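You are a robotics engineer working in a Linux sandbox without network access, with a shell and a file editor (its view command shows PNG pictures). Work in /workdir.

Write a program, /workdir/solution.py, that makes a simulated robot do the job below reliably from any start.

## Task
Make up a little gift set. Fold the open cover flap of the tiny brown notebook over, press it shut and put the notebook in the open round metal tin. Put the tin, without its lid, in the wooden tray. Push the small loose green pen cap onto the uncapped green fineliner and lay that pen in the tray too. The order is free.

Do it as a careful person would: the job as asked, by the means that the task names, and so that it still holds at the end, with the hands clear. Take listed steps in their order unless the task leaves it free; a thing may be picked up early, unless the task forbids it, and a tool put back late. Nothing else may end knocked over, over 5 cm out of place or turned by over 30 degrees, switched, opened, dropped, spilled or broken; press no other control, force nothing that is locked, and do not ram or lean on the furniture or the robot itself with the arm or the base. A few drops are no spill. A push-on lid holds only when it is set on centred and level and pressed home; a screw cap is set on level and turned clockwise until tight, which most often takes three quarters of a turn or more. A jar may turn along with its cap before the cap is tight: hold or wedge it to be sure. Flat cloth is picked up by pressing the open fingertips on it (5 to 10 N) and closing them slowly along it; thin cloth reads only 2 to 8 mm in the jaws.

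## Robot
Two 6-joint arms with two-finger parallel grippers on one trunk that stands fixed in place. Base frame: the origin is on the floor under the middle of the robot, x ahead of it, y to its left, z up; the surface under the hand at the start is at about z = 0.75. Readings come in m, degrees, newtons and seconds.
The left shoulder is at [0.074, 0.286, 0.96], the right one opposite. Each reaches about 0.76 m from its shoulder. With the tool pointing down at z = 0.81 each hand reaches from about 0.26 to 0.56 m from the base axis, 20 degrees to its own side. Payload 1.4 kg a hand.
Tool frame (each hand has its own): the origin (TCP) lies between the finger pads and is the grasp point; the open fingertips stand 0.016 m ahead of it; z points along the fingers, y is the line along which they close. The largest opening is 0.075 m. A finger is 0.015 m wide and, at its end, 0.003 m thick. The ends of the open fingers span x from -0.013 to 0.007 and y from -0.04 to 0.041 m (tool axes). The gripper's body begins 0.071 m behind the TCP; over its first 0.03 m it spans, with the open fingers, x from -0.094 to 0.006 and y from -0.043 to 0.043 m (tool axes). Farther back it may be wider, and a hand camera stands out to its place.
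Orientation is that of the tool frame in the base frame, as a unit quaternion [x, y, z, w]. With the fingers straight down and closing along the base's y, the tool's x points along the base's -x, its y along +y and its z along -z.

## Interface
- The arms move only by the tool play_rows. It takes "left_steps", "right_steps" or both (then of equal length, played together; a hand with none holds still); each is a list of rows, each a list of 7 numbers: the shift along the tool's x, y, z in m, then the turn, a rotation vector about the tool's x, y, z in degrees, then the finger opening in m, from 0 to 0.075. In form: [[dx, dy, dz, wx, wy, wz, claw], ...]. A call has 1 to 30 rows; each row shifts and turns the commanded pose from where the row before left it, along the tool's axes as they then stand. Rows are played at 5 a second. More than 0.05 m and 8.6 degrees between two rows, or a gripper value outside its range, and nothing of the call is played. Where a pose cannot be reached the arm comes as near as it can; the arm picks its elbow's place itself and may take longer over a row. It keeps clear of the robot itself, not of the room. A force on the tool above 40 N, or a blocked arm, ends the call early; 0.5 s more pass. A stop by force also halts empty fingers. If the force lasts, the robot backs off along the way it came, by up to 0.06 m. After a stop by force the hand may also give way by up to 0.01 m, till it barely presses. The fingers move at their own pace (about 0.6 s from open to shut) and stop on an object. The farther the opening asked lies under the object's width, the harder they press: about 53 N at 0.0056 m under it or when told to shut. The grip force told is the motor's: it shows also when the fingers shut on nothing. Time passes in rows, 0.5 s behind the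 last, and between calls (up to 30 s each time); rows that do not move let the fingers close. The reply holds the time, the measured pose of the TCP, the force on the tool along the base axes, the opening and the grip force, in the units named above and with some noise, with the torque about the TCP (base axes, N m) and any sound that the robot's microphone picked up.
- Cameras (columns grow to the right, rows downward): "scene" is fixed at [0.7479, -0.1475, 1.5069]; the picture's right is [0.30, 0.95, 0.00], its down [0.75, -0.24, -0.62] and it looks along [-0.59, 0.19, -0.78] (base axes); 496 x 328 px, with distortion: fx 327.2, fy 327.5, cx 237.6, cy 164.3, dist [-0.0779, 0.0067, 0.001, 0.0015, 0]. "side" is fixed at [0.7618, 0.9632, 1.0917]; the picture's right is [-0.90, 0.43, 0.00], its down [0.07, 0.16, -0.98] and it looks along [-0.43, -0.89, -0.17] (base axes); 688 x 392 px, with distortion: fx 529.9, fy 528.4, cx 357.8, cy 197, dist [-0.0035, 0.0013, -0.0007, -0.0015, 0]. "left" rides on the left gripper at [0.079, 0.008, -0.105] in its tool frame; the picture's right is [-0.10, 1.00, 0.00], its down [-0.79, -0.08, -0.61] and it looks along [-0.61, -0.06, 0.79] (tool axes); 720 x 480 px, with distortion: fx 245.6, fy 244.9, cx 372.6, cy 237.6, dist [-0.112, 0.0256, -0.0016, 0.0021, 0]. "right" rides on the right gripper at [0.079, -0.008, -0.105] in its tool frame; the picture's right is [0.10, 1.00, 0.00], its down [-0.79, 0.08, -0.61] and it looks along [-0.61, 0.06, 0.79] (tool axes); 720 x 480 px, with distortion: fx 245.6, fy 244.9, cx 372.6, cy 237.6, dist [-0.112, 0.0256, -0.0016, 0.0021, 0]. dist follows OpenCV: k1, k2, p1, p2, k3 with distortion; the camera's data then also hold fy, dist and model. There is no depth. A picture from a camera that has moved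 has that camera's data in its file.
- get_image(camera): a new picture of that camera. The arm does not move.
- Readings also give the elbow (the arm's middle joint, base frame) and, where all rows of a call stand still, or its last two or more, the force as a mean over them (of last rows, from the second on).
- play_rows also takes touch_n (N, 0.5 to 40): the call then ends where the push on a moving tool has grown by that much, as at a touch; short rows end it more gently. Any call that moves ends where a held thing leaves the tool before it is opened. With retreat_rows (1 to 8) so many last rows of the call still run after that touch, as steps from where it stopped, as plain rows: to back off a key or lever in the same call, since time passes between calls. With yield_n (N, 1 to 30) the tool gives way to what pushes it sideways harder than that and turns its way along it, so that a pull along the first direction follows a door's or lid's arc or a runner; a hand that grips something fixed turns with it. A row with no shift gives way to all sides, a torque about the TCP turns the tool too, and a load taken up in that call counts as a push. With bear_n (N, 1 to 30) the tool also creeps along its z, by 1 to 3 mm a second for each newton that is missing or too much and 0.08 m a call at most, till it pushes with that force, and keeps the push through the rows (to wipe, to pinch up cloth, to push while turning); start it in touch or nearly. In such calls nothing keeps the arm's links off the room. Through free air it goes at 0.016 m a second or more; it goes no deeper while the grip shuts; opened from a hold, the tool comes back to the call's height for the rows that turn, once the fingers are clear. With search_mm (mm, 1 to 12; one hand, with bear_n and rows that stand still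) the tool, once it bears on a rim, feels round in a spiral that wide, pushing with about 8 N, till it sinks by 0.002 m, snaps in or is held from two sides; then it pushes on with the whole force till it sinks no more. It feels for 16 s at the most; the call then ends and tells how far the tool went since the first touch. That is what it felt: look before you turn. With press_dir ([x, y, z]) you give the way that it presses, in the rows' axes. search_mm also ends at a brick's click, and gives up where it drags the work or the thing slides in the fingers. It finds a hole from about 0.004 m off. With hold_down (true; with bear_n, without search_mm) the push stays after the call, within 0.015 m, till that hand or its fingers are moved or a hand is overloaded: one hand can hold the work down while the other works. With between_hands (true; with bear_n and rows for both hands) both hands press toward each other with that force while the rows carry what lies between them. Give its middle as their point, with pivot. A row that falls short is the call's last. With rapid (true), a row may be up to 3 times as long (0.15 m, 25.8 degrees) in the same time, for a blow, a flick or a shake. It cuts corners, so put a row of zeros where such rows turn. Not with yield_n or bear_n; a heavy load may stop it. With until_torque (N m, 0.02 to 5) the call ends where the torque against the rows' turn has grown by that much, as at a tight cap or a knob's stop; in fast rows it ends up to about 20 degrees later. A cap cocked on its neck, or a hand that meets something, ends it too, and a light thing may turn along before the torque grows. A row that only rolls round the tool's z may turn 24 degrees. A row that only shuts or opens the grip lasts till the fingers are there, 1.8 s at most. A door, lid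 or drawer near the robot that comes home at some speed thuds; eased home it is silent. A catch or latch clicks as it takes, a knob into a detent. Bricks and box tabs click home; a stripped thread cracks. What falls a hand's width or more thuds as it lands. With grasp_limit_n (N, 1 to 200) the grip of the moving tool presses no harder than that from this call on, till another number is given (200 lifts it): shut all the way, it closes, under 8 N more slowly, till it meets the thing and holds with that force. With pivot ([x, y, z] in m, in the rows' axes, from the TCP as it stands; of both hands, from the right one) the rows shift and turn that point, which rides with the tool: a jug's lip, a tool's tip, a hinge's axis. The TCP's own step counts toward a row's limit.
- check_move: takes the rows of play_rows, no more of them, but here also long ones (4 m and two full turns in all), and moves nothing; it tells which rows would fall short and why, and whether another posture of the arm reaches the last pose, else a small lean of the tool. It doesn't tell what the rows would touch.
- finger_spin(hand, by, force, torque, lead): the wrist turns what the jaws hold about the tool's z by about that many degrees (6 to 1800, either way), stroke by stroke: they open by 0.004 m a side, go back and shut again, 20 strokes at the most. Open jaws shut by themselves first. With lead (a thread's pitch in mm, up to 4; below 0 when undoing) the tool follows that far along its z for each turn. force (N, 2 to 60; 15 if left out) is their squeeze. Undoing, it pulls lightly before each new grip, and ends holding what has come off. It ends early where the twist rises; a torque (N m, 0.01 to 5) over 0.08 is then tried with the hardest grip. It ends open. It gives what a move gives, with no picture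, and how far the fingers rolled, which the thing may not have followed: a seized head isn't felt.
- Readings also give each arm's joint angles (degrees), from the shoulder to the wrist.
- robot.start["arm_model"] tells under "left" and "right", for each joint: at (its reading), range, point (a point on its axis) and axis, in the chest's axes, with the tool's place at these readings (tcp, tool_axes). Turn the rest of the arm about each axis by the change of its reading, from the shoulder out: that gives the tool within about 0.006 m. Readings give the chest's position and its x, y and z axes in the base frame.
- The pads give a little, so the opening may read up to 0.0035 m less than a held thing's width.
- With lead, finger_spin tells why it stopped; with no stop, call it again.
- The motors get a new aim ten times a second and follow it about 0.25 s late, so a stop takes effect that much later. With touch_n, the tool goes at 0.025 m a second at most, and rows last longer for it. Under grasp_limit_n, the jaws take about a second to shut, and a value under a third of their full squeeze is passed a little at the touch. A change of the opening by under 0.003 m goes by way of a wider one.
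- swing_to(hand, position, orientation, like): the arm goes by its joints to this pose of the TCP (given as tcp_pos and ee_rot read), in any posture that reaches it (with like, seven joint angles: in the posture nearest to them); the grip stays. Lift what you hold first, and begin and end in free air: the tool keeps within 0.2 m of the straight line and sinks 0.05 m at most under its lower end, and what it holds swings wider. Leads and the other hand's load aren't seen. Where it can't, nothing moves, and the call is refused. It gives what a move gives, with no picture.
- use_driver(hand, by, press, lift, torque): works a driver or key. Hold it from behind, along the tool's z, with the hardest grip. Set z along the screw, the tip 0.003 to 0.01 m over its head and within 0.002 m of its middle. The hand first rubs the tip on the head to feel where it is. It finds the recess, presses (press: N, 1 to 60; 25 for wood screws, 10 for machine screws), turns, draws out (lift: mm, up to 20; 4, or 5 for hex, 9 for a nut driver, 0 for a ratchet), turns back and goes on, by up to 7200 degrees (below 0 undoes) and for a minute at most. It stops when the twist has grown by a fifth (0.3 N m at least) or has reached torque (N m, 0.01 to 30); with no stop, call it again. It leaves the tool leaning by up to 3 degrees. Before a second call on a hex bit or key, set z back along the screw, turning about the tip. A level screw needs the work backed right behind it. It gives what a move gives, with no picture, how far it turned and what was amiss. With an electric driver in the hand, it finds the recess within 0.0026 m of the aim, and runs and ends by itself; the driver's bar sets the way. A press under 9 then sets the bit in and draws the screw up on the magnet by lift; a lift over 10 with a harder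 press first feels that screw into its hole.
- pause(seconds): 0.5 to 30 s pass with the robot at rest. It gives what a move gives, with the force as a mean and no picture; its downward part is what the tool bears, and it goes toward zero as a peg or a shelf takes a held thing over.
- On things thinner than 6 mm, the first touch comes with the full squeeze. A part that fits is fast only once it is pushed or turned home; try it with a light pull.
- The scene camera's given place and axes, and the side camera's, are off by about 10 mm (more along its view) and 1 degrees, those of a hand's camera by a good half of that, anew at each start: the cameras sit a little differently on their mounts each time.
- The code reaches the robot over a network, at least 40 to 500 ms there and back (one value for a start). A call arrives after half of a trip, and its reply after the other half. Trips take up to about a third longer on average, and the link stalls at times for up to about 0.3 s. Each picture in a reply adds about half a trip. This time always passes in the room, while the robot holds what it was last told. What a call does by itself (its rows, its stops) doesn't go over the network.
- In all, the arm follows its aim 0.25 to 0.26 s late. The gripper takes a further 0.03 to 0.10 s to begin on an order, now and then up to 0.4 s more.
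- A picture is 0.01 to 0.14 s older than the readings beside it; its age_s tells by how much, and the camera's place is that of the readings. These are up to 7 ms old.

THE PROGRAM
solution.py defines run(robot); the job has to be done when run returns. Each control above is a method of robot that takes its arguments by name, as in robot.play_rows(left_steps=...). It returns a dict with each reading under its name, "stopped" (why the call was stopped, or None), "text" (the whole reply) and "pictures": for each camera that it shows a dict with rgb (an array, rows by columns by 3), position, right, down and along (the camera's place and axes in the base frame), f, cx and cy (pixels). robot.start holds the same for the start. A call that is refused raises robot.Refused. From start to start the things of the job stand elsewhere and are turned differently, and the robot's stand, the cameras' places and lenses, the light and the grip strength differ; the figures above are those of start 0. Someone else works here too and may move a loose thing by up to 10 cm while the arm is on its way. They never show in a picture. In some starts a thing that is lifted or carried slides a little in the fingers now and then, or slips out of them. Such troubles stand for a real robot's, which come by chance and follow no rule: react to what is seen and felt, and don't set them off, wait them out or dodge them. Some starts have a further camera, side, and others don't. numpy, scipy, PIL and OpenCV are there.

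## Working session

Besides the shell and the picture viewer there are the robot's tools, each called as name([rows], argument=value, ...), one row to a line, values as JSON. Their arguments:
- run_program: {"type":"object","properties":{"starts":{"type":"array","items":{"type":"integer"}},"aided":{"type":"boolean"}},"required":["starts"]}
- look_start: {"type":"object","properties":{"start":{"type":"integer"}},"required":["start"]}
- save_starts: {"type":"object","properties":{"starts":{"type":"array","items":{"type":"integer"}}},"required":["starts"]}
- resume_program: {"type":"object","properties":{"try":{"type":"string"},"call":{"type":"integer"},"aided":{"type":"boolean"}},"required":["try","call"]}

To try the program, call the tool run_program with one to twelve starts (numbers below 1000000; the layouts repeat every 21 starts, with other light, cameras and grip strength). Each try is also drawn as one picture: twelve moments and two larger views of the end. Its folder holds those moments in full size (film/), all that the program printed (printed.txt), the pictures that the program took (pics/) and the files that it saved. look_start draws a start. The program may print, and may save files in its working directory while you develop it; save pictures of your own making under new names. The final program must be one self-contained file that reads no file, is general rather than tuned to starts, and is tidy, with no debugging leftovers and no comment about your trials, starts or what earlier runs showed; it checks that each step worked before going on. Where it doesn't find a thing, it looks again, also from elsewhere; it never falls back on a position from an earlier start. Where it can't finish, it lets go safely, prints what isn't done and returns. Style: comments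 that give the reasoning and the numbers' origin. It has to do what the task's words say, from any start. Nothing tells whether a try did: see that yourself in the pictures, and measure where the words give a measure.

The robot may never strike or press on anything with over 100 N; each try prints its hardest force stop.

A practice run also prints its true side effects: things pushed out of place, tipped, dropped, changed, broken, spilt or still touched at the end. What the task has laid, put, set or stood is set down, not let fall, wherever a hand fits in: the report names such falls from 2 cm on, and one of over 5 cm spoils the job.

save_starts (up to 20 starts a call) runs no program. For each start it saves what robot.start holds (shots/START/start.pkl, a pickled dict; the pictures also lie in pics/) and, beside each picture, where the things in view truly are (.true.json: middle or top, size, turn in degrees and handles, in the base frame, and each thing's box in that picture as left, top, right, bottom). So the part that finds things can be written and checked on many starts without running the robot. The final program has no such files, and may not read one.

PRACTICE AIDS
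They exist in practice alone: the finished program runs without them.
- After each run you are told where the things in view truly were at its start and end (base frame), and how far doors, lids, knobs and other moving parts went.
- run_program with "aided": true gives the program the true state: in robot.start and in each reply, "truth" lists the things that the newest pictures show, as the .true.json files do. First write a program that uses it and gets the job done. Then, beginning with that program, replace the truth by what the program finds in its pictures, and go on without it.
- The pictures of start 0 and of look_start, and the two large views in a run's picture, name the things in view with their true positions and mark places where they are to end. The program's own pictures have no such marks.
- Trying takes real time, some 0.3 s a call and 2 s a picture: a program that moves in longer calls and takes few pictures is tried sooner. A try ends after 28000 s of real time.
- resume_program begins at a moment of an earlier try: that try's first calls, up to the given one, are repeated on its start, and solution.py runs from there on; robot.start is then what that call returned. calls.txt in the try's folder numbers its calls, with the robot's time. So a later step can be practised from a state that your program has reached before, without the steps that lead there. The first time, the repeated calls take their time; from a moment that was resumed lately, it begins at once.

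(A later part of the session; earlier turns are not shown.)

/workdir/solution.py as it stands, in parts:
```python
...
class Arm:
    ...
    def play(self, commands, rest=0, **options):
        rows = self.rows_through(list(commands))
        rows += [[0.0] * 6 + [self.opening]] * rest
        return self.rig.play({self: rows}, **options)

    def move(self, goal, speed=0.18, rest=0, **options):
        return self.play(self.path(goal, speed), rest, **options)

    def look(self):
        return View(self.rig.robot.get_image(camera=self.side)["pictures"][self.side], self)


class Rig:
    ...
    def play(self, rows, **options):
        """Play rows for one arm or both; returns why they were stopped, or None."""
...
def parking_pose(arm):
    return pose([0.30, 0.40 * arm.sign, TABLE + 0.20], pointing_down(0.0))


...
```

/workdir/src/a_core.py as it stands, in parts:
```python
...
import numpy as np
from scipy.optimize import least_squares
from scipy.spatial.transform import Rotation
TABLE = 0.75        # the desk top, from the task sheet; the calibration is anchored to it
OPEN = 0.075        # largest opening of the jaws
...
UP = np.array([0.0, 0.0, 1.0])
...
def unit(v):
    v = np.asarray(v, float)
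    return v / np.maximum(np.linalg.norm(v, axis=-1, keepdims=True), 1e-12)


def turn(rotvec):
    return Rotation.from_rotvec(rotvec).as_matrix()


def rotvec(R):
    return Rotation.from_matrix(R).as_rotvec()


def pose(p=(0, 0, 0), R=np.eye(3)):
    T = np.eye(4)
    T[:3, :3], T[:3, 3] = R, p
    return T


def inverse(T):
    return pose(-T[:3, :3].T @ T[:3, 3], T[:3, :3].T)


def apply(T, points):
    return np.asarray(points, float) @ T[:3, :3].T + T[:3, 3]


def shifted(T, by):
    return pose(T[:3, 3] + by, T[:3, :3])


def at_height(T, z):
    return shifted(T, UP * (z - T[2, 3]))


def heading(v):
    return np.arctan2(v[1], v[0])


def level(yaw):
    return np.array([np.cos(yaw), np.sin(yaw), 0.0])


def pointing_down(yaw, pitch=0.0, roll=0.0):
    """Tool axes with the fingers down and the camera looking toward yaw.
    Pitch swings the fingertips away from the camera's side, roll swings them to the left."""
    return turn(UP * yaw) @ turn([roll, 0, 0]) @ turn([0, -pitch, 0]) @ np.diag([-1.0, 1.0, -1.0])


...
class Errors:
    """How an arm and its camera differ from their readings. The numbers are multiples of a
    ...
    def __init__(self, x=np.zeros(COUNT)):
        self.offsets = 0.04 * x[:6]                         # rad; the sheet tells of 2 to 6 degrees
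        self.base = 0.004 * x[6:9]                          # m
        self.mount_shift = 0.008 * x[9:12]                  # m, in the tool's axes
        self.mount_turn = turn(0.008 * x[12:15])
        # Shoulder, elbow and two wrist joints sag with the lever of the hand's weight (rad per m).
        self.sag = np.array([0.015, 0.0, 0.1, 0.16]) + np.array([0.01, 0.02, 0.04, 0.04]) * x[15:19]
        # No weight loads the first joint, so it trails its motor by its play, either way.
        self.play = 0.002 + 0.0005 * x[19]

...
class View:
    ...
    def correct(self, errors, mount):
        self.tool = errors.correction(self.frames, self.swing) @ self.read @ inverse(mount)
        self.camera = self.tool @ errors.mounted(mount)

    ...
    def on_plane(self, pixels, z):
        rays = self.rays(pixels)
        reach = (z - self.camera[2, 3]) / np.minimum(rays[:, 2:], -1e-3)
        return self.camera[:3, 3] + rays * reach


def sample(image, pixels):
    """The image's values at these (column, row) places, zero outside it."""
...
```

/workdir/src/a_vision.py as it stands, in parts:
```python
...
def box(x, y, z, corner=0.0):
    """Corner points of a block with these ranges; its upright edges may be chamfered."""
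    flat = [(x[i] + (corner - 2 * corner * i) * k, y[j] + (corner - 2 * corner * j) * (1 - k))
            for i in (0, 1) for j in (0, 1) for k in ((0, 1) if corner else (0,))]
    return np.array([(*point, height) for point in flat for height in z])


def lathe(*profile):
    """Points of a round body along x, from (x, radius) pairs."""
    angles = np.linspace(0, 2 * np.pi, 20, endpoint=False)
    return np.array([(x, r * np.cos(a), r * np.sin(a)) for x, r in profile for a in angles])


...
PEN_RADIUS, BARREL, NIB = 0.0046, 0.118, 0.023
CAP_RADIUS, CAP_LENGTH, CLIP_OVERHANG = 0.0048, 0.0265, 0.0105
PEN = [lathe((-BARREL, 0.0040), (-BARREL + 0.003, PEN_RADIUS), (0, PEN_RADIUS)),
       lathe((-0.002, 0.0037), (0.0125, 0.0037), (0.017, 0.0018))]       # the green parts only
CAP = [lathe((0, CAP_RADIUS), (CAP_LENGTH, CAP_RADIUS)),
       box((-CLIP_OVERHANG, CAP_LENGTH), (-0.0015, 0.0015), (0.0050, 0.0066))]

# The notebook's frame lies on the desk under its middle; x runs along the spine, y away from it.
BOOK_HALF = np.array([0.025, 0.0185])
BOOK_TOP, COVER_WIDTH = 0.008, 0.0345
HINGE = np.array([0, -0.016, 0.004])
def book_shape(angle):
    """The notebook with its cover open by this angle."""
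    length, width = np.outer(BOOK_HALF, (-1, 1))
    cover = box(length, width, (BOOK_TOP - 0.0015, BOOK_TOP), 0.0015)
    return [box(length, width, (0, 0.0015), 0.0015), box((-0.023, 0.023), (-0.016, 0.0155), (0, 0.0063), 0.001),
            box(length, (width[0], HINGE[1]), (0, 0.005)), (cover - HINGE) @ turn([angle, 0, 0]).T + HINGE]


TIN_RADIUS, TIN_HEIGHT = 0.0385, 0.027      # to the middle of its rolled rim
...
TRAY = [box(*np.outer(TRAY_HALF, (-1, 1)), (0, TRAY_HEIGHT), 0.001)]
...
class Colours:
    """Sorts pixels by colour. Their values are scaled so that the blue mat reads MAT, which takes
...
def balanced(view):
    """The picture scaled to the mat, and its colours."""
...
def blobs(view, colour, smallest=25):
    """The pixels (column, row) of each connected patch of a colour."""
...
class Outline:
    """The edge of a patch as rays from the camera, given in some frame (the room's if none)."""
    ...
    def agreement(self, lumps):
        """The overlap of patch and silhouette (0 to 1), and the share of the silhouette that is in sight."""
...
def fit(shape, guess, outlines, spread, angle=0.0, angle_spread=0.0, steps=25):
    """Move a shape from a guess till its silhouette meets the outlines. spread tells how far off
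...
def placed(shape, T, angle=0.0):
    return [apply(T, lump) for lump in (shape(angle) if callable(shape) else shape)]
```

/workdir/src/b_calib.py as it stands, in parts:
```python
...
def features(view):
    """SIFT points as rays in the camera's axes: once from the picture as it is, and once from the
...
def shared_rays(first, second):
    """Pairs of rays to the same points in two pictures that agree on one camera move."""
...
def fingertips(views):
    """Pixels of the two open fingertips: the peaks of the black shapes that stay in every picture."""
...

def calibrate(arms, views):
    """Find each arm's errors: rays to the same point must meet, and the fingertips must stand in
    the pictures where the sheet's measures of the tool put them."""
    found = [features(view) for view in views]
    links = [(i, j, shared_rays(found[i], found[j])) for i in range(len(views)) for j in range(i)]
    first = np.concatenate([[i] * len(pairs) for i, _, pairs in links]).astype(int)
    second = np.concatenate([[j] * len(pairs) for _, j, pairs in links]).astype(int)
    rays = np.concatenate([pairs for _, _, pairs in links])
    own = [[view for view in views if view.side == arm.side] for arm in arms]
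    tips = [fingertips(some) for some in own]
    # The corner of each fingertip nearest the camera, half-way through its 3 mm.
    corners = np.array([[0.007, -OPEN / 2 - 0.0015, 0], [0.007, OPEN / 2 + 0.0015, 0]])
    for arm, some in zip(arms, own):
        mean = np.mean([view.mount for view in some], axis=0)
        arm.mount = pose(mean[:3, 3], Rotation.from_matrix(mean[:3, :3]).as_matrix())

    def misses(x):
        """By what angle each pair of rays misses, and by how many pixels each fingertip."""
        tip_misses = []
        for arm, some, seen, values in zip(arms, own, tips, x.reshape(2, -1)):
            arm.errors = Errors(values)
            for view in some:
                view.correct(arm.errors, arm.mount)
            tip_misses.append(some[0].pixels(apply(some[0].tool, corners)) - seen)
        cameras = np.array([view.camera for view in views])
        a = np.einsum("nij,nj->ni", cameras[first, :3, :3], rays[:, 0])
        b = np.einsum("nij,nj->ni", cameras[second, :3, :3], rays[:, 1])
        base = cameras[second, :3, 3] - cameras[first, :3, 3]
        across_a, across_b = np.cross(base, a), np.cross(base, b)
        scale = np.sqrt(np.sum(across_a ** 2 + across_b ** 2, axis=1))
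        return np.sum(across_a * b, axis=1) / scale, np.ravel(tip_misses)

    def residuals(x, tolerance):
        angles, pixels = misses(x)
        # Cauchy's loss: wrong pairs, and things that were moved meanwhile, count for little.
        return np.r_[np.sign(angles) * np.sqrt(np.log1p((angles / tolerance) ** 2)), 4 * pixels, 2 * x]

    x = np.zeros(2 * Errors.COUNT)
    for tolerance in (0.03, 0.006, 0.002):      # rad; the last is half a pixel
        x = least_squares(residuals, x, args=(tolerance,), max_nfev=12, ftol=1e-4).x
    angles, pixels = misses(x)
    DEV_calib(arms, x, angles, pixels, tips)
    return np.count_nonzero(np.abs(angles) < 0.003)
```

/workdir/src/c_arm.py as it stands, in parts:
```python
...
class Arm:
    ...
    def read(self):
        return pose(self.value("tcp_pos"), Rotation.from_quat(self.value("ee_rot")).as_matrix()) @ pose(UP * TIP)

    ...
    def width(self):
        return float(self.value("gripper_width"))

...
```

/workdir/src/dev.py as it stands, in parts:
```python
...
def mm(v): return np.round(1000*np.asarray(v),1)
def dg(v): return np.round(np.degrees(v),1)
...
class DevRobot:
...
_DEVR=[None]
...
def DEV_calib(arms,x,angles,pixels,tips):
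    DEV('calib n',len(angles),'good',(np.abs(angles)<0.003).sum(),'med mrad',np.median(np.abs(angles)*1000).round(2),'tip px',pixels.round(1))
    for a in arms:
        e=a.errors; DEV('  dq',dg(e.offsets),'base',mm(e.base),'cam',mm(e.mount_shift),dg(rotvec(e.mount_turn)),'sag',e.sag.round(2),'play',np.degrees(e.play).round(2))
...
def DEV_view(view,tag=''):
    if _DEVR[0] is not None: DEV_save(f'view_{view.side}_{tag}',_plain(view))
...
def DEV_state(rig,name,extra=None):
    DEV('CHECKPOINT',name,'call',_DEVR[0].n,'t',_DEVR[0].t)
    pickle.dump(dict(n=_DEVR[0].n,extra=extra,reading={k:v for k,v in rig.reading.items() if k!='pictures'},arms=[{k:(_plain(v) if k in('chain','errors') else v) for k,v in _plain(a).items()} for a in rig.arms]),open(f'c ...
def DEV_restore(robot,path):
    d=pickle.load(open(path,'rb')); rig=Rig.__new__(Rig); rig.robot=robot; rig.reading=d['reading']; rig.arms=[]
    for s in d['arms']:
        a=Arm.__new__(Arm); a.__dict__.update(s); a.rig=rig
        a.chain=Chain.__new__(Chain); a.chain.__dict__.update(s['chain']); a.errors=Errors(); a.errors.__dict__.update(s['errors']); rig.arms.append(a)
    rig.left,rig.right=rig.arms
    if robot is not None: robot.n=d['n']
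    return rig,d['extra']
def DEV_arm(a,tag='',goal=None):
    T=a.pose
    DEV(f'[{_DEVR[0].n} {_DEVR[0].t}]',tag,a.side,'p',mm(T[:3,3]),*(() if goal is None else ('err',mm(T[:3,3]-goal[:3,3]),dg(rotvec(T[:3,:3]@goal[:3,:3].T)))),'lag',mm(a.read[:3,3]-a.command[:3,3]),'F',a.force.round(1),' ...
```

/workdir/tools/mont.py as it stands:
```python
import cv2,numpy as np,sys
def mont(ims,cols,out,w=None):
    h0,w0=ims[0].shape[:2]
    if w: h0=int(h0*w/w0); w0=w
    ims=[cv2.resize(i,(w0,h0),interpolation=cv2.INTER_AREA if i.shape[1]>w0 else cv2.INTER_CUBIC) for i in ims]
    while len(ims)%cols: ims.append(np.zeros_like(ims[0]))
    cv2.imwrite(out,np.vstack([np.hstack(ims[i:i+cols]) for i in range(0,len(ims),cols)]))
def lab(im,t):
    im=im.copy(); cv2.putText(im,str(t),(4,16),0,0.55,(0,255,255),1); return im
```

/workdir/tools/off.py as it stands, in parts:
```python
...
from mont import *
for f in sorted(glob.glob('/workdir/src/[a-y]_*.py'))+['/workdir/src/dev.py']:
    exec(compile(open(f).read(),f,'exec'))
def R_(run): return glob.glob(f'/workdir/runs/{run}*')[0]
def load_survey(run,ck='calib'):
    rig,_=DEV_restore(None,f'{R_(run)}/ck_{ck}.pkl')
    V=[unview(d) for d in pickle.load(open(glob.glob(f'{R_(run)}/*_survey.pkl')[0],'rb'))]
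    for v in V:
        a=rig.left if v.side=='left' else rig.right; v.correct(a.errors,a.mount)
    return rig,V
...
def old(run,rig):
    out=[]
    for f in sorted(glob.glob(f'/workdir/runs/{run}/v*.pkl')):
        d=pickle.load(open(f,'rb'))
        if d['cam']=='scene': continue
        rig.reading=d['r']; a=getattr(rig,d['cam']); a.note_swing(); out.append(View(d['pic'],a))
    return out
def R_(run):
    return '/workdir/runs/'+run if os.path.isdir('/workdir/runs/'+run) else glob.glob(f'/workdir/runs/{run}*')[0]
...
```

View /workdir/v/a.png

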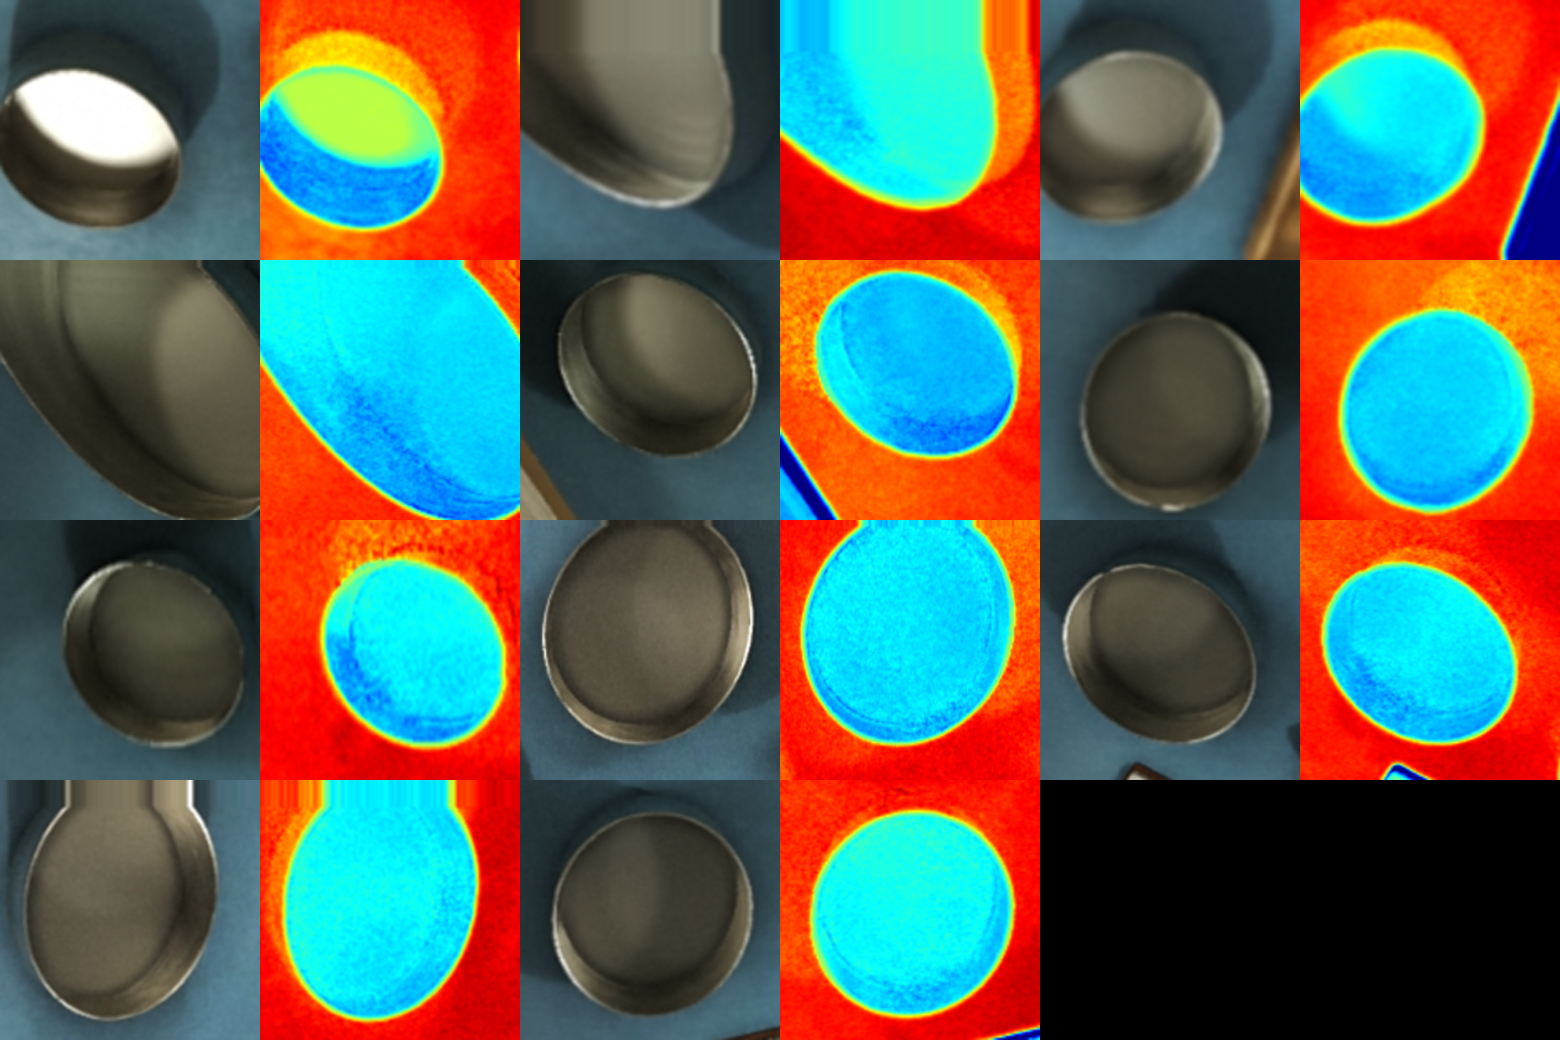

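```bash
cd /workdir && cat > src/b_afind.py <<'E'
# ---------------------------------------------------------------- finding things

class Kind:
    """What a thing looks like: its colour, its shape, and how high its frame lies over the desk."""

    def __init__(self, name, colour, shape, rest, angle=0.0):
        self.name, self.colour, self.shape, self.rest, self.angle = name, colour, shape, rest, angle
        points = np.vstack(placed(shape, np.eye(4), angle))
        self.middle, self.size = (points.min(axis=0) + points.max(axis=0)) / 2, np.ptp(points, axis=0)


BARE_PEN = Kind("pen", "green", PEN, PEN_RADIUS)
LOOSE_CAP = Kind("cap", "green", CAP, CAP_RADIUS)
CAPPED_PEN = Kind("capped pen", "green", PEN[:1] + CAP, CAP_RADIUS)
OPEN_BOOK = Kind("open notebook", "notebook", book_shape, 0.0, np.radians(130))
SHUT_BOOK = Kind("shut notebook", "brown", book_shape, 0.0)
WOODEN_TRAY = Kind("tray", "wood", TRAY, 0.0)
TIN = Kind("tin", None, [lathe((TIN_HEIGHT, TIN_RADIUS))[:, ::-1]], 0.0)


class Sighting:
    """A thing as one picture shows it. The score (0 to 1) tells how well its shape fits."""

    def __init__(self, kind, view, T, score, in_sight, angle=0.0, outline=None):
        self.kind, self.view, self.pose, self.angle, self.outline = kind, view, T, angle, outline
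        self.score, self.in_sight = score, in_sight

    @property
    def middle(self):
        return apply(self.pose, self.kind.middle)

    @property
    def distance(self):
        return np.linalg.norm(self.middle - self.view.camera[:3, 3])


def within_reach(point):
    return 0.1 < point[0] < 0.8 and abs(point[1]) < 0.55


def sightings(view, kind, support=TABLE, doubt=0.002):
    """Whatever in the picture has this kind's colour and shape and lies at this height, best
    first. doubt (m) is how far the camera's height may be off."""
    if kind is TIN:
        return tin_sightings(view, support, doubt)
    found, height = [], support + kind.rest
    for patch in blobs(view, kind.colour):
        flat = view.on_plane(patch[::1 + len(patch) // 300], height + kind.middle[2])
        centre, sides, slant = cv2.minAreaRect(flat[:, :2].astype(np.float32))
        if not (within_reach(centre) and 0.55 < max(sides) / kind.size[:2].max() < 1.7):
            continue
        yaw = np.radians(slant + 90 * (sides[1] > sides[0]))
        yaws = [yaw, yaw + np.pi] if kind.colour == "green" else [yaw]
        if kind is OPEN_BOOK:       # the white page lies across the spine from the brown cover
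            white = view.colours.white[patch[:, 1], patch[:, 0]][::1 + len(patch) // 300]
            if not 0.05 < white.mean() < 0.9:
                continue
            yaws = [heading(flat[white].mean(axis=0) - flat[~white].mean(axis=0)) - np.pi / 2]
        outline, tries = Outline(view, patch), []
        roll = 0.7 if kind in (LOOSE_CAP, CAPPED_PEN) else 0.0      # the clip may lie to either side
        for yaw in yaws:
            R = turn(UP * yaw)
            guess = pose([*(centre - (R @ kind.middle)[:2]), height], R)
            tries.append(fit(kind.shape, guess, [outline], [0.02, 0.02, doubt / 3, roll, 0, 0.3],
                             kind.angle, 0.3 * callable(kind.shape)))
        T, angle, _ = min(tries, key=lambda one: one[2])
        score, in_sight = outline.agreement(placed(kind.shape, T, angle))
        if score > 0.75 and in_sight > 0.6 and abs(T[2, 3] - height) < 0.004 + 2 * doubt:
            found.append(Sighting(kind, view, T, score, in_sight, angle, outline))
    return sorted(found, key=lambda seen: -seen.score)


def tin_sightings(view, support, doubt):
    """The tin mirrors what is round it and has no steady colour, but its opening is always a disc
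    less blue than the mat and less red than the tray. So look for a circle in that tint."""
    values, colours = balanced(view)
    tint = cv2.GaussianBlur(np.log((values[..., 2] + 0.03) / (values[..., 0] + 0.03)), (0, 0), 0.8)
    height, cell = support + TIN_HEIGHT, 0.002
    grid = np.stack(np.meshgrid(np.arange(0.06, 0.8, cell), np.arange(-0.55, 0.55, cell), [height]), axis=-1)[:, :, 0]
    down, right = np.gradient(cv2.GaussianBlur(sample(tint, view.pixels(grid)), (0, 0), 0.8))
    edges = (right + 1j * down) ** 2 / (right ** 2 + down ** 2 + 0.04 ** 2)     # squared: either sign counts
    offsets = cell * (np.arange(-24, 25) + 1j * np.arange(-24, 25)[:, None])
    ring = np.exp(-0.5 * ((np.abs(offsets) - TIN_RADIUS) / cell) ** 2)
    votes = fftconvolve(edges, ring / ring.sum() * np.exp(-2j * np.angle(offsets)), "same").real
    spokes = np.array([level(angle) for angle in np.linspace(0, 2 * np.pi, 72, endpoint=False)])
    radii, found = TIN_RADIUS + np.linspace(-0.008, 0.008, 33), []
    for _ in range(3):
        peak = np.unravel_index(votes.argmax(), votes.shape)
        if votes[peak] < 0.25:
            break
        centre = grid[peak]
        votes[np.linalg.norm(grid - centre, axis=2) < 0.02] = 0
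        pixels = view.pixels(centre + radii[:, None] * spokes[:, None])
        change = np.abs(np.gradient(sample(tint, pixels), axis=1))
        inside = np.all((pixels > 1) & (pixels < np.subtract(tint.shape[::-1], 2)), axis=(1, 2))
        weight = np.maximum(change - 0.6 * change.max(axis=1, keepdims=True), 0) + 1e-9
        rim = (centre + (weight @ radii / weight.sum(axis=1))[:, None] * spokes)[inside]
        if len(rim) < 30:
            continue
        rim = view.pixels(rim)

        def misses(c):
            return np.linalg.norm(view.on_plane(rim, c[2]) - c, axis=1) - TIN_RADIUS

        pixel = np.linalg.norm(centre - view.camera[:3, 3]) / view.matrix[0, 0]     # its width at the tin
        centre = least_squares(lambda c: np.r_[misses(c) / (0.5 * pixel), 3 * (c[2] - height) / doubt], centre,
                               loss="cauchy", x_scale=0.001).x
        on_rim = np.abs(misses(centre)) < 0.0004 + 0.5 * pixel
        floor = Colours(sample(values, view.pixels(centre + 0.8 * TIN_RADIUS * spokes[inside])))
        if on_rim.sum() > 36 and abs(centre[2] - height) < 0.004 + 2 * doubt and (floor.mat | floor.green).mean() < 0.2:
            found.append(Sighting(TIN, view, pose(centre - UP * TIN_HEIGHT), on_rim.mean(), inside.mean()))
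    return sorted(found, key=lambda seen: -seen.score)


E
sed -i 's/^from scipy.optimize import least_squares/&\nfrom scipy.signal import fftconvolve/' src/a_core.py
python - <<'E'
import re
p='/workdir/src/a_vision.py'; s=open(p).read()
s=s.replace("0.0048, 0.0265, 0.0105","0.0050, 0.0260, 0.0105").replace("(-0.0015, 0.0015), (0.0050, 0.0066)","(-0.0017, 0.0017), (0.0052, 0.0064)")
s=s.replace("(0.0125, 0.0037), (0.017, 0.0018)","(0.0125, 0.0034), (0.0164, 0.0020)").replace("(-BARREL, 0.0040)","(-BARREL, 0.0037)")
s=s.replace('''    length, width = np.outer(BOOK_HALF, (-1, 1))
    cover = box(length, width, (BOOK_TOP - 0.0015, BOOK_TOP), 0.0015)
    return [box(length, width, (0, 0.0015), 0.0015), box((-0.023, 0.023), (-0.016, 0.0155), (0, 0.0063), 0.001),
            box(length, (width[0], HINGE[1]), (0, 0.005)), (cover - HINGE) @ turn([angle, 0, 0]).T + HINGE]''','''    length, width = (-BOOK_HALF, BOOK_HALF), (HINGE[1], HINGE[1] + COVER_WIDTH)
    cover = box(length, width, (BOOK_TOP - 0.001, BOOK_TOP), 0.0015)
    return [box(length, width, (0, 0.001), 0.0015), box((-0.0218, 0.0218), (-0.015, 0.015), (0, 0.0055), 0.001),
            (cover - HINGE) @ turn([angle, 0, 0]).T + HINGE]''').replace('''BOOK_HALF = np.array([0.025, 0.0185])
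BOOK_TOP, COVER_WIDTH = 0.008, 0.0345''','''BOOK_HALF, BOOK_TOP, COVER_WIDTH = 0.024, 0.0068, 0.0345''')
open(p,'w').write(s)
E
cat > /tmp/t2.py <<'E'
exec(open('/workdir/tools/off.py').read())
for s in (7,1,16):
    rig,V=load_survey(f'006_start{s}')
    for k in (BARE_PEN,LOOSE_CAP,CAPPED_PEN,OPEN_BOOK,SHUT_BOOK,WOODEN_TRAY,TIN):
        t=time.time(); S=[(i,x) for i,v in enumerate(V) for x in sightings(v,k,doubt=0.012)]
        print(s,k.name,len(S),round(time.time()-t,1))
        if s==7 or k in(CAPPED_PEN,SHUT_BOOK):
          for i,x in S: print('   ',i,mm(x.middle),dg(heading(x.pose[:3,0])),dg(x.angle),round(x.score,2),round(x.in_sight,2),round(x.distance,2))
E
python /tmp/t2.py
```

```text
7 pen 9 0.4
    0 [335.3 119.8 749.7] 177.8 0.0 0.9 1.0 0.33
    1 [345.9 123.5 754.5] -1.9 0.0 0.91 0.68 0.29
    2 [334.8 121.4 747.9] 177.8 0.0 0.88 1.0 0.34
    3 [335.7 121.2 748.9] 178.0 0.0 0.85 1.0 0.2
    4 [334.4 120.7 749.5] 177.5 0.0 0.87 1.0 0.29
    14 [333.5 121.2 750. ] 176.9 0.0 0.92 0.92 0.39
    17 [333.5 121.2 751.7] 177.2 0.0 0.96 0.97 0.28
    18 [334.3 121.1 749.5] 177.2 0.0 0.92 1.0 0.31
    19 [362.7 119.8 749.9] -2.7 0.0 0.76 0.67 0.31
7 cap 10 0.6
    0 [404.2 179.2 754.1] -136.5 0.0 0.78 1.0 0.33
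    1 [407.  179.6 752.6] -137.0 0.0 0.87 0.99 0.25
    2 [406.  180.7 752.8] -136.6 0.0 0.84 1.0 0.3
    3 [406.1 179.6 750.4] -136.8 0.0 0.91 1.0 0.21
    4 [404.8 178.8 753. ] -137.2 0.0 0.88 1.0 0.32
    5 [405.5 176.2 753.4] -137.1 0.0 0.92 1.0 0.21
    9 [405.1 177.5 752.6] -137.2 0.0 0.92 0.99 0.37
    14 [404.2 175.2 756.2] -140.2 0.0 0.88 0.75 0.43
    17 [404.9 177.7 754. ] -138.5 0.0 0.82 0.99 0.32
    19 [405.7 178.1 753.6] -138.2 0.0 0.84 1.0 0.34
7 capped pen 8 0.3
    0 [335.9 121.1 754.6] -2.2 0.0 0.81 0.97 0.33
    1 [349.2 122.  753.6] 178.1 0.0 0.84 0.7 0.29
    2 [329.7 120.7 747.4] 177.7 0.0 0.77 0.98 0.34
    3 [342.2 122.  751.8] -2.0 0.0 0.78 0.98 0.2
    4 [327.7 120.9 753.9] 177.5 0.0 0.77 0.97 0.28
    14 [326.3 120.8 750.8] 176.8 0.0 0.87 0.88 0.39
    17 [329.3 127.5 746. ] 177.0 0.0 0.89 0.94 0.29
    18 [330.2 124.6 745.6] 177.1 0.0 0.88 0.98 0.31
7 open notebook 15 0.3
    0 [ 421.8 -104.8  762. ] -3.2 132.1 0.85 0.93 0.48
    2 [ 422.7 -111.3  761.4] -1.5 157.4 0.85 1.0 0.46
    3 [ 421.7 -102.7  759.1] -3.0 133.3 0.76 0.93 0.37
    4 [ 422.5 -108.2  760. ] -1.4 136.8 0.85 0.96 0.37
    5 [ 422.1 -105.6  762.5] -2.1 133.9 0.91 0.95 0.27
    7 [ 424.6 -109.3  762.3] -2.2 128.5 0.91 0.9 0.23
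    8 [ 422.1 -105.3  762.6] -1.8 132.1 0.94 0.94 0.24
    9 [ 420.2 -106.9  764.1] -1.8 132.3 0.86 0.95 0.3
    10 [ 425.7 -107.5  754.7] -2.6 132.9 0.91 0.99 0.38
    12 [ 422.7 -109.8  756.2] -2.0 133.7 0.92 0.95 0.35
    13 [ 419.1 -114.2  762.5] -0.9 131.9 0.86 0.91 0.26
    14 [ 423.4 -112.4  756.7] -3.7 127.4 0.87 0.9 0.33
    15 [ 421.3 -108.2  762.2] -2.6 131.5 0.92 0.95 0.2
    17 [ 421.4 -111.1  761.7] -2.3 122.7 0.91 0.75 0.19
    19 [ 424.1 -109.8  756.8] -3.6 133.9 0.9 0.97 0.33
7 shut notebook 10 0.7
    0 [ 416.5 -122.2  764.6] 93.4 -2.3 0.76 1.0 0.49
    1 [ 423.2 -110.   766. ] 83.0 13.8 0.76 1.0 0.47
    3 [409.7 -97.1 772.1] 93.7 5.7 0.78 1.0 0.36
    5 [ 410.7 -106.4  778.5] 99.9 -7.8 0.81 0.99 0.25
    7 [ 420.4 -127.7  766.4] 86.6 -10.6 0.8 1.0 0.24
    8 [ 421.8 -127.8  755.5] 178.9 13.6 0.9 0.97 0.26
    9 [ 426.5 -131.   750.6] 178.6 -6.9 0.79 0.99 0.32
    15 [ 431.8 -131.   730.3] -177.5 24.8 0.82 0.99 0.23
    17 [ 424.3 -131.1  750.7] 179.6 -7.9 0.91 0.62 0.21
    19 [ 425.9 -130.9  755.4] -1.3 -38.8 0.83 0.99 0.34
7 tray 17 0.3
    0 [584.2 142.5 740.5] 92.9 0.0 0.96 0.93 0.45
    1 [580.3 139.6 743.2] 92.7 0.0 0.8 1.0 0.32
    2 [578.7 146.  742.1] 92.8 0.0 0.99 1.0 0.35
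    3 [588.8 142.2 741.2] 92.3 0.0 0.95 0.7 0.35
    4 [584.9 149.6 741.2] 93.0 0.0 0.98 0.93 0.43
    5 [586.  142.7 742. ] 93.3 0.0 0.8 0.7 0.31
    6 [578.4 144.6 748.5] 92.8 0.0 0.97 0.98 0.31
    9 [582.1 149.8 744.2] 93.0 0.0 0.97 0.99 0.45
    10 [583.  156.6 742.7] 92.7 0.0 0.94 0.99 0.61
    11 [580.3 160.8 742.5] 93.6 0.0 0.86 0.74 0.58
    12 [578.8 155.6 743.1] 93.0 0.0 0.97 0.89 0.56
    13 [590.4 161.  741. ] 93.5 0.0 0.88 0.9 0.54
    15 [580.5 152.2 747.9] 92.8 0.0 0.96 0.98 0.4
    16 [577.1 149.9 746. ] 93.0 0.0 0.96 0.97 0.38
    17 [580.1 151.4 746. ] 92.6 0.0 0.98 0.87 0.36
    18 [579.4 149.1 746. ] 92.7 0.0 0.96 0.99 0.37
    19 [580.  146.4 747.7] 92.6 0.0 0.95 0.99 0.42
7 tin 17 1.4
    0 [553.  -30.7 768.8] 0.0 0.0 0.74 1.0 0.48
    1 [558.4 -41.2 764.1] 0.0 0.0 0.82 1.0 0.43
    2 [553.1 -27.1 769.7] 0.0 0.0 1.0 1.0 0.41
    3 [569.4 -44.2 758.3] 0.0 0.0 0.75 1.0 0.41
    4 [548.6 -28.6 773. ] 0.0 0.0 0.71 1.0 0.4
    5 [555.6 -34.1 767.4] 0.0 0.0 0.82 1.0 0.29
    6 [554.3 -32.3 770.3] 0.0 0.0 0.99 1.0 0.27
    7 [556.5 -35.1 770.2] 0.0 0.0 0.75 1.0 0.25
    9 [553.9 -32.2 768.8] 0.0 0.0 0.9 1.0 0.37
    10 [550.1 -35.7 772.4] 0.0 0.0 0.85 1.0 0.46
    11 [551.8 -37.2 770.4] 0.0 0.0 0.53 1.0 0.4
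    12 [550.4 -40.9 775.6] 0.0 0.0 0.82 1.0 0.39
    14 [548.1 -34.3 774. ] 0.0 0.0 0.88 1.0 0.39
    15 [552.6 -32.7 770.9] 0.0 0.0 0.58 1.0 0.28
    16 [551.4 -33.1 772.6] 0.0 0.0 0.94 1.0 0.27
    17 [551.5 -32.6 772.3] 0.0 0.0 0.79 1.0 0.25
    19 [539.4 -32.4 782.5] 0.0 0.0 0.56 1.0 0.35
1 pen 6 0.5
1 cap 14 0.5
1 capped pen 4 0.3
    3 [285.1  92.6 752.8] 3.1 0.0 0.78 0.99 0.23
    4 [281.3  89.1 751.7] 2.0 0.0 0.81 0.98 0.3
    14 [275.4  84.7 752.5] 1.4 0.0 0.9 0.93 0.33
    18 [269.7  88.6 747.5] -178.2 0.0 0.89 0.98 0.27
1 open notebook 11 0.6
1 shut notebook 8 0.9
    1 [ 384.4 -134.2  763.3] 81.2 15.5 0.77 1.0 0.52
    4 [ 379.8 -147.8  759.1] 9.6 -1.5 0.85 0.99 0.4
    8 [ 382.5 -142.5  764.3] 2.6 26.2 0.87 0.96 0.3
    9 [ 382.7 -152.6  757.4] 4.0 -15.2 0.87 0.99 0.31
    13 [534.6  -9.2 773.5] 84.6 24.8 0.81 0.99 0.35
    14 [ 388.2 -157.   743.4] 5.0 -40.0 0.84 0.99 0.32
    15 [ 382.9 -155.   751.7] 3.4 -12.0 0.9 1.0 0.19
    19 [ 379.7 -146.6  765. ] 3.9 37.8 0.88 0.97 0.33
1 tray 17 0.4
1 tin 13 1.1
16 pen 7 0.5
16 cap 11 0.7
16 capped pen 6 0.5
    1 [331.5  76.5 750.2] 180.0 0.0 0.78 0.98 0.35
    3 [322.4  78.3 749.2] 0.1 0.0 0.78 0.98 0.24
    4 [315.   77.5 752.5] 179.1 0.0 0.78 0.98 0.3
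    17 [328.4  76.5 748.7] -1.4 0.0 0.9 0.96 0.26
    18 [318.1  79.2 744.4] 178.9 0.0 0.84 0.99 0.29
    19 [342.7  74.4 755.4] -1.1 0.0 0.76 0.68 0.3
16 open notebook 14 0.5
16 shut notebook 9 1.0
    0 [ 411.3 -161.3  763.9] 93.2 0.2 0.75 1.0 0.53
    3 [ 406.6 -140.7  768.8] 91.3 9.7 0.77 1.0 0.41
    5 [ 417.4 -154.4  769.3] 101.0 0.1 0.91 0.83 0.32
    7 [ 410.9 -169.6  760. ] 90.1 -1.7 0.87 0.99 0.3
    8 [ 416.5 -159.2  766.8] 0.2 29.7 0.89 0.96 0.29
    9 [ 421.4 -173.9  745.5] -178.7 10.9 0.81 1.0 0.35
    14 [ 424.  -171.9  745.8] 4.6 -33.5 0.79 0.97 0.35
    15 [ 423.4 -172.7  746.1] -0.1 -41.3 0.86 0.98 0.23
    19 [ 414.3 -164.9  764.2] 0.6 -2.5 0.84 0.99 0.35
16 tray 15 0.4
16 tin 18 1.3
```

```bash
cd /workdir && python - <<'E'
p='/workdir/src/b_calib.py'; s=open(p).read()
i=s.index("def calibrate(")
s=s[:i]+'''def calibrate(arms, views):
    """Find each arm's errors: rays to the same point must meet, rays to the things must meet at
    their known heights, and the fingertips must stand in the pictures where the sheet's measures
    of the tool put them."""
    found = [features(view) for view in views]
    links = [(i, j, shared_rays(found[i], found[j])) for i in range(len(views)) for j in range(i)]
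    first = np.concatenate([[i] * len(pairs) for i, _, pairs in links]).astype(int)
    second = np.concatenate([[j] * len(pairs) for _, j, pairs in links]).astype(int)
    rays = np.concatenate([pairs for _, _, pairs in links])
    own = [[view for view in views if view.side == arm.side] for arm in arms]
    tips = [fingertips(some) for some in own]
    # The corner of each fingertip nearest the camera, half-way through its 3 mm.
    corners = np.array([[0.007, -OPEN / 2 - 0.0015, 0], [0.007, OPEN / 2 + 0.0015, 0]])
    for arm, some in zip(arms, own):
        mean = np.mean([view.mount for view in some], axis=0)
        arm.mount = pose(mean[:3, 3], Rotation.from_matrix(mean[:3, :3]).as_matrix())
    count, marks = 2 * Errors.COUNT, []

    def misses(x):
        """By what angle each pair of rays misses, and each ray its thing; by how many pixels each fingertip."""
        tip_misses = []
        for arm, some, seen, values in zip(arms, own, tips, x[:count].reshape(2, -1)):
            arm.errors = Errors(values)
            for view in some:
                view.correct(arm.errors, arm.mount)
            tip_misses.append(some[0].pixels(apply(some[0].tool, corners)) - seen)
        cameras = np.array([view.camera for view in views])
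        a = np.einsum("nij,nj->ni", cameras[first, :3, :3], rays[:, 0])
        b = np.einsum("nij,nj->ni", cameras[second, :3, :3], rays[:, 1])
        base = cameras[second, :3, 3] - cameras[first, :3, 3]
        across_a, across_b = np.cross(base, a), np.cross(base, b)
        scale = np.sqrt(np.sum(across_a ** 2 + across_b ** 2, axis=1))
        places = x[count:].reshape(-1, 2)
        mark_misses = [unit(apply(inverse(view.camera), [*places[thing], height])) - ray
                       for view, ray, thing, height in marks]
        return np.sum(across_a * b, axis=1) / scale, np.ravel(mark_misses), np.ravel(tip_misses)

    def residuals(x, tolerance):
        pairs, things, pixels = misses(x)
        # Cauchy's loss: wrong pairs, and things that were moved meanwhile, count for little.
        pairs, things = [np.sign(miss) * np.sqrt(np.log1p((miss / tolerance) ** 2)) for miss in (pairs, things)]
        return np.r_[pairs, 3 * things, 4 * pixels, 2 * x[:count]]

    def improved(x, tolerances):
        for tolerance in tolerances:    # rad; 0.002 is half a pixel
            x = least_squares(residuals, x, args=(tolerance,), x_scale="jac", max_nfev=10, ftol=1e-4).x
        misses(x)
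        return x

    x = improved(np.zeros(count), (0.03, 0.006))
    for kind in (BARE_PEN, LOOSE_CAP, OPEN_BOOK, WOODEN_TRAY, TIN):
        seen = [one for view in views for one in sightings(view, kind, doubt=0.02)[:1] if one.in_sight > 0.85]
        if len(seen) > 2:
            marks += [(one.view, unit(apply(inverse(one.view.camera), one.middle)), (len(x) - count) // 2,
                       TABLE + kind.rest + kind.middle[2]) for one in seen]
            x = np.r_[x, np.median([one.middle[:2] for one in seen], axis=0)]
    x = improved(x, (0.015, 0.005, 0.002))
    pairs, things, pixels = misses(x)
    DEV_calib(arms, x, pairs, pixels, things)
    return np.count_nonzero(np.abs(pairs) < 0.003)


'''
open(p,'w').write(s)
p='/workdir/src/dev.py'; s=open(p).read()
s=s.replace("'tip px',pixels.round(1))","'tip px',pixels.round(1),'marks',len(tips)//3,np.percentile(np.linalg.norm(tips.reshape(-1,3),axis=1)*1000,[50,90]).round(1),mm(x[40:]))")
open(p,'w').write(s)
p='/workdir/src/a_core.py'; s=open(p).read()
s=s.replace("self.base = 0.004 *","self.base = 0.007 *")
open(p,'w').write(s)
E
cat > /tmp/t2.py <<'E'
exec(open('/workdir/tools/off.py').read())
for s in (7,1,16):
    rig,V=load_survey(f'006_start{s}')
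    for a in rig.arms: a.errors=Errors()
    for v in V: v.correct(Errors(),v.mount)
    t=time.time(); calibrate(rig.arms,V); print(time.time()-t)
    X=old(f'005_start{s}',rig)
    for k in (BARE_PEN,LOOSE_CAP,OPEN_BOOK,WOODEN_TRAY,TIN):
        S=[x for i,v in enumerate(V+X) for x in sightings(v,k,doubt=0.03)[:1] if x.in_sight>0.9 and x.distance<0.35]
        z=TABLE+k.rest+k.middle[2]
        sc=np.array([(x.view.camera[2,3]-z)/(x.view.camera[2,3]-x.middle[2]) for x in S])
        P=np.array([x.view.on_plane(x.view.pixels(x.middle),z)[0] for x in S]); d=np.array([x.distance for x in S]); L=np.array([x.view.side=='left' for x in S])
        print(s,k.name,len(S),'scale',np.percentile(sc,[25,50,75]),'near',np.median(sc[d<np.median(d)]).round(3),'P',mm(np.median(P,0)),'scatter',mm(np.percentile(np.linalg.norm(P-np.median(P,0),axis=1),[50,75])),'L-R',mm(np.median(P[L],0)-np.median(P[~L],0)))
E
python /tmp/t2.py
```

```text
calib n 1739 good 1432 med mrad 1.21 tip px [ 0.2 -0.6 -1.1  0.4  0.4  0.3 -0.1 -0.5] marks 61 [2.7 9.3] [ 335.   122.2  406.6  181.1  425.  -108.2  575.6  148.5  554.8  -30.1]
  dq [ 1.8 -0.4  0.2 -6.1 -0.7 -1.2] base [-3.1  1.5  6.2] cam [ 8.  -0.1  8.2] [-0.3 -0.1 -0.2] sag [0.02 0.01 0.07 0.25] play 0.14
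  dq [-1.6 -0.2  0.5  0.3  0.9  2.6] base [ 3.1 -1.5  6.6] cam [ 4.4  0.6 -4.5] [ 0.4  0.2 -0.2] sag [0.02 0.01 0.1  0.15] play 0.15
14.400595664978027
7 pen 27 scale [0.9839 0.9976 1.0054] near 1.005 P [335.  122.7 754.6] scatter [1.7 3.1] L-R [ 1.3 -3.7  0. ]
7 cap 32 scale [0.9954 0.9992 1.0044] near 0.999 P [406.5 180.9 755.7] scatter [0.7 0.9] L-R [ 0.9 -2.3  0. ]
7 open notebook 48 scale [0.9865 1.0127 1.0246] near 1.017 P [ 425.5 -108.5  764.6] scatter [1.5 2.9] L-R [ 0.5 -1.1  0. ]
7 tray 9 scale [0.9628 0.9693 0.9749] near 0.974 P [575.  148.3 759. ] scatter [2.2 3. ] L-R [nan nan nan]
7 tin 32 scale [0.9994 1.0059 1.0147] near 1.007 P [554.6 -30.4 777. ] scatter [1.6 2.5] L-R [1.1 0.4 0. ]
calib n 1327 good 1006 med mrad 1.5 tip px [ 0.5  0.2  0.2 -0.4  0.3  0.  -1.2  0.3] marks 55 [ 3.3 11.8] [ 275.9   87.1  343.7  150.8  381.4 -138.   537.5   77.   299.9  -28.1]
  dq [-1.4  0.5 -0.  -0.4  1.2  6. ] base [2.5 2.9 8.2] cam [ 9.9  5.3 -1.1] [ 0.3 -0.5 -0.1] sag [0.01 0.03 0.11 0.23] play 0.13
  dq [ 1.3  0.2  0.3 -5.7 -1.2  1.7] base [-2.4 -2.9  4.3] cam [-2.9 -1.4  0.6] [ 0.4 -0.  -0.5] sag [ 0.03 -0.02  0.09  0.17] play 0.13
14.891496658325195
1 pen 32 scale [0.9914 0.9975 1.0086] near 1.008 P [276.1  87.2 754.6] scatter [1.2 2.2] L-R [ 0.4 -1.1  0. ]
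1 cap 47 scale [0.9936 1.001  1.0091] near 1.009 P [343.6 150.7 755.7] scatter [1.4 1.9] L-R [ 0.6 -1.5  0. ]
1 open notebook 40 scale [0.9778 0.9924 1.0045] near 0.998 P [ 381.2 -138.4  764.6] scatter [1.3 3.4] L-R [ 0.4 -2.6  0. ]
1 tray 17 scale [0.9606 0.9671 0.9716] near 0.964 P [536.9  77.4 759. ] scatter [1.5 3.3] L-R [0.1 2.8 0. ]
1 tin 37 scale [1.0222 1.0278 1.0347] near 1.027 P [300.  -28.3 777. ] scatter [1.1 1.5] L-R [0.3 0.5 0. ]
calib n 2057 good 1608 med mrad 1.14 tip px [ 0.3 -0.1 -0.1 -0.2 -0.1  0.  -0.4 -0. ] marks 52 [3.6 6.9] [ 323.    76.6  392.9  137.3  418.2 -153.2  553.5    8.5  381.5  -41.2]
  dq [ 0.3  0.6 -0.6 -1.8 -1.7 -0.9] base [-1.   2.3  6.9] cam [ 2.3  2.  -1.5] [ 0.2 -0.3  0.1] sag [0.01 0.02 0.1  0.23] play 0.12
  dq [-0.9  0.2  0.1 -0.3 -1.  -1.2] base [ 1.1 -2.3  6.4] cam [  8.6  -2.9 -21.4] [-0.5 -0.3 -0.6] sag [0.02 0.01 0.13 0.17] play 0.14
18.161096811294556
16 pen 34 scale [0.9691 0.9945 1.0026] near 1.003 P [323.3  76.6 754.6] scatter [0.9 1.9] L-R [-0.  -1.8  0. ]
16 cap 38 scale [0.9881 0.9977 1.0039] near 1.003 P [393.  137.1 755.7] scatter [0.7 1.1] L-R [-0.5 -0.6  0. ]
16 open notebook 37 scale [0.9708 0.9936 1.0038] near 1.002 P [ 418.5 -152.2  764.6] scatter [1.3 2.3] L-R [-0.4 -2.1  0. ]
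16 tray 10 scale [0.9588 0.964  0.9685] near 0.959 P [553.    7.3 759. ] scatter [1.7 2.3] L-R [1.1 3.1 0. ]
16 tin 56 scale [1.0089 1.0137 1.017 ] near 1.014 P [381.3 -40.9 777. ] scatter [1.  1.3] L-R [-0.1  0.7  0. ]
numpy/_core/fromnumeric.py:3860: RuntimeWarning: Mean of empty slice.
  return _methods._mean(a, axis=axis, dtype=dtype,
numpy/_core/_methods.py:136: RuntimeWarning: invalid value encountered in divide
  ret = um.true_divide(
```

```bash
cd /workdir && sed -i 's/self.base = 0.007 \* x\[6:9\]                         # m/self.base = x[6:9] * [0.006, 0.006, 0.012]          # m/' src/a_core.py && cat > tools/recal.py <<'E'
exec(open('/workdir/tools/off.py').read())
class D: n=44; t=0
_DEVR[0]=D
for run in sys.argv[1:]:
    rig,V=load_survey(run)
    for a in rig.arms: a.errors=Errors()
    for v in V: v.correct(Errors(),v.mount)
    calibrate(rig.arms,V)
    P={}
    for k in (BARE_PEN,LOOSE_CAP,OPEN_BOOK,WOODEN_TRAY,TIN):
        S=[x for v in V for x in sightings(v,k,doubt=0.01)[:1] if x.in_sight>0.9]
        P[k.name]=max(S,key=lambda x:x.score-x.distance).pose
    os.chdir(R_(run)); DEV_state(rig,'calib',P); os.chdir('/workdir')
E
python tools/recal.py 006_start7 006_start1 006_start16 2>&1 | tail -20; ls -ld runs/006_start7; cat > tools/b.sh <<'E'
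#!/bin/bash
cd /workdir; cat $(ls src/[a-y]_*.py | LC_ALL=C sort) src/dev.py src/$1.py > solution.py; python -c "import ast;ast.parse(open('solution.py').read())"
E
chmod +x tools/b.sh
cat > src/e4.py <<'E'
def run(robot):
    robot=DevRobot(robot); rig,P=DEV_restore(robot,'/workdir/runs/006_start7/ck_calib.pkl')
    for a,xy in ((rig.left,(0.45,0.08)),(rig.right,(0.45,-0.17))):
        a.opening=0.0
        g=pose([*xy,TABLE+0.06],pointing_down(0))
        a.move(g); g=at_height(g,TABLE+0.012); a.move(g,0.06); DEV_arm(a,'arrive',g)
        def fix(g,k=1.0):
            T=a.pose; a.play([pose(a.command[:3,3]+k*(g[:3,3]-T[:3,3]),turn(k*rotvec(g[:3,:3]@T[:3,:3].T))@a.command[:3,:3])],rest=2)
        for i in range(8): fix(g); DEV_arm(a,'fix',g)
        DEV_view(a.look(),'free')
        for i in range(22):
            st=a.play([shifted(a.command,-0.0015*UP)],rest=2); DEV_arm(a,'down',g)
            if i%3==2: DEV_view(a.look(),'down')
            if st: break
        for i in range(8):
            st=a.play([shifted(a.command,0.005*UP)],rest=2); DEV_arm(a,'up',g)
        for n in (3,6):
            a.move(at_height(g,TABLE+0.05)); a.move(g,0.06); DEV_arm(a,'arrive',g)
            c=a.command; a.play([shifted(c,-0.002*UP*(i+1)) for i in range(18)],touch_n=n); DEV_arm(a,'touch',g)
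            a.play([],rest=3); DEV_arm(a,'after',g)
        a.move(at_height(g,TABLE+0.1)); DEV_arm(a,'lifted'); a.move(parking_pose(a)); DEV_arm(a,'parked')
E
tools/b.sh e4
```

```text
calib n 1739 good 1432 med mrad 1.21 tip px [ 0.2 -0.6 -1.1  0.4  0.4  0.3 -0.1 -0.5] marks 61 [2.7 9.3] [ 335.   122.2  406.6  181.1  425.  -108.2  575.6  148.5  554.8  -30.1]
  dq [ 1.8 -0.4  0.2 -6.1 -0.7 -1.2] base [-3.1  1.5  6.2] cam [ 8.  -0.1  8.2] [-0.3 -0.1 -0.2] sag [0.02 0.01 0.07 0.25] play 0.14
  dq [-1.6 -0.2  0.5  0.3  0.9  2.6] base [ 3.1 -1.5  6.6] cam [ 4.4  0.6 -4.5] [ 0.4  0.2 -0.2] sag [0.02 0.01 0.1  0.15] play 0.15
CHECKPOINT calib call 44 t 0
calib n 1327 good 1006 med mrad 1.5 tip px [ 0.5  0.2  0.2 -0.4  0.3  0.  -1.2  0.3] marks 55 [ 3.3 11.8] [ 275.9   87.1  343.7  150.8  381.4 -138.   537.5   77.   299.9  -28.1]
  dq [-1.4  0.5 -0.  -0.4  1.2  6. ] base [2.5 2.9 8.2] cam [ 9.9  5.3 -1.1] [ 0.3 -0.5 -0.1] sag [0.01 0.03 0.11 0.23] play 0.13
  dq [ 1.3  0.2  0.3 -5.7 -1.2  1.7] base [-2.4 -2.9  4.3] cam [-2.9 -1.4  0.6] [ 0.4 -0.  -0.5] sag [ 0.03 -0.02  0.09  0.17] play 0.13
CHECKPOINT calib call 44 t 0
calib n 2057 good 1608 med mrad 1.14 tip px [ 0.3 -0.1 -0.1 -0.2 -0.1  0.  -0.4 -0. ] marks 52 [3.6 6.9] [ 323.    76.6  392.9  137.3  418.2 -153.2  553.5    8.5  381.5  -41.2]
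  dq [ 0.3  0.6 -0.6 -1.8 -1.7 -0.9] base [-1.   2.3  6.9] cam [ 2.3  2.  -1.5] [ 0.2 -0.3  0.1] sag [0.01 0.02 0.1  0.23] play 0.12
  dq [-0.9  0.2  0.1 -0.3 -1.  -1.2] base [ 1.1 -2.3  6.4] cam [  8.6  -2.9 -21.4] [-0.5 -0.3 -0.6] sag [0.02 0.01 0.13 0.17] play 0.14
CHECKPOINT calib call 44 t 0
drwxr-xr-x 4 agent agent 4096 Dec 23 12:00 runs/006_start7
```

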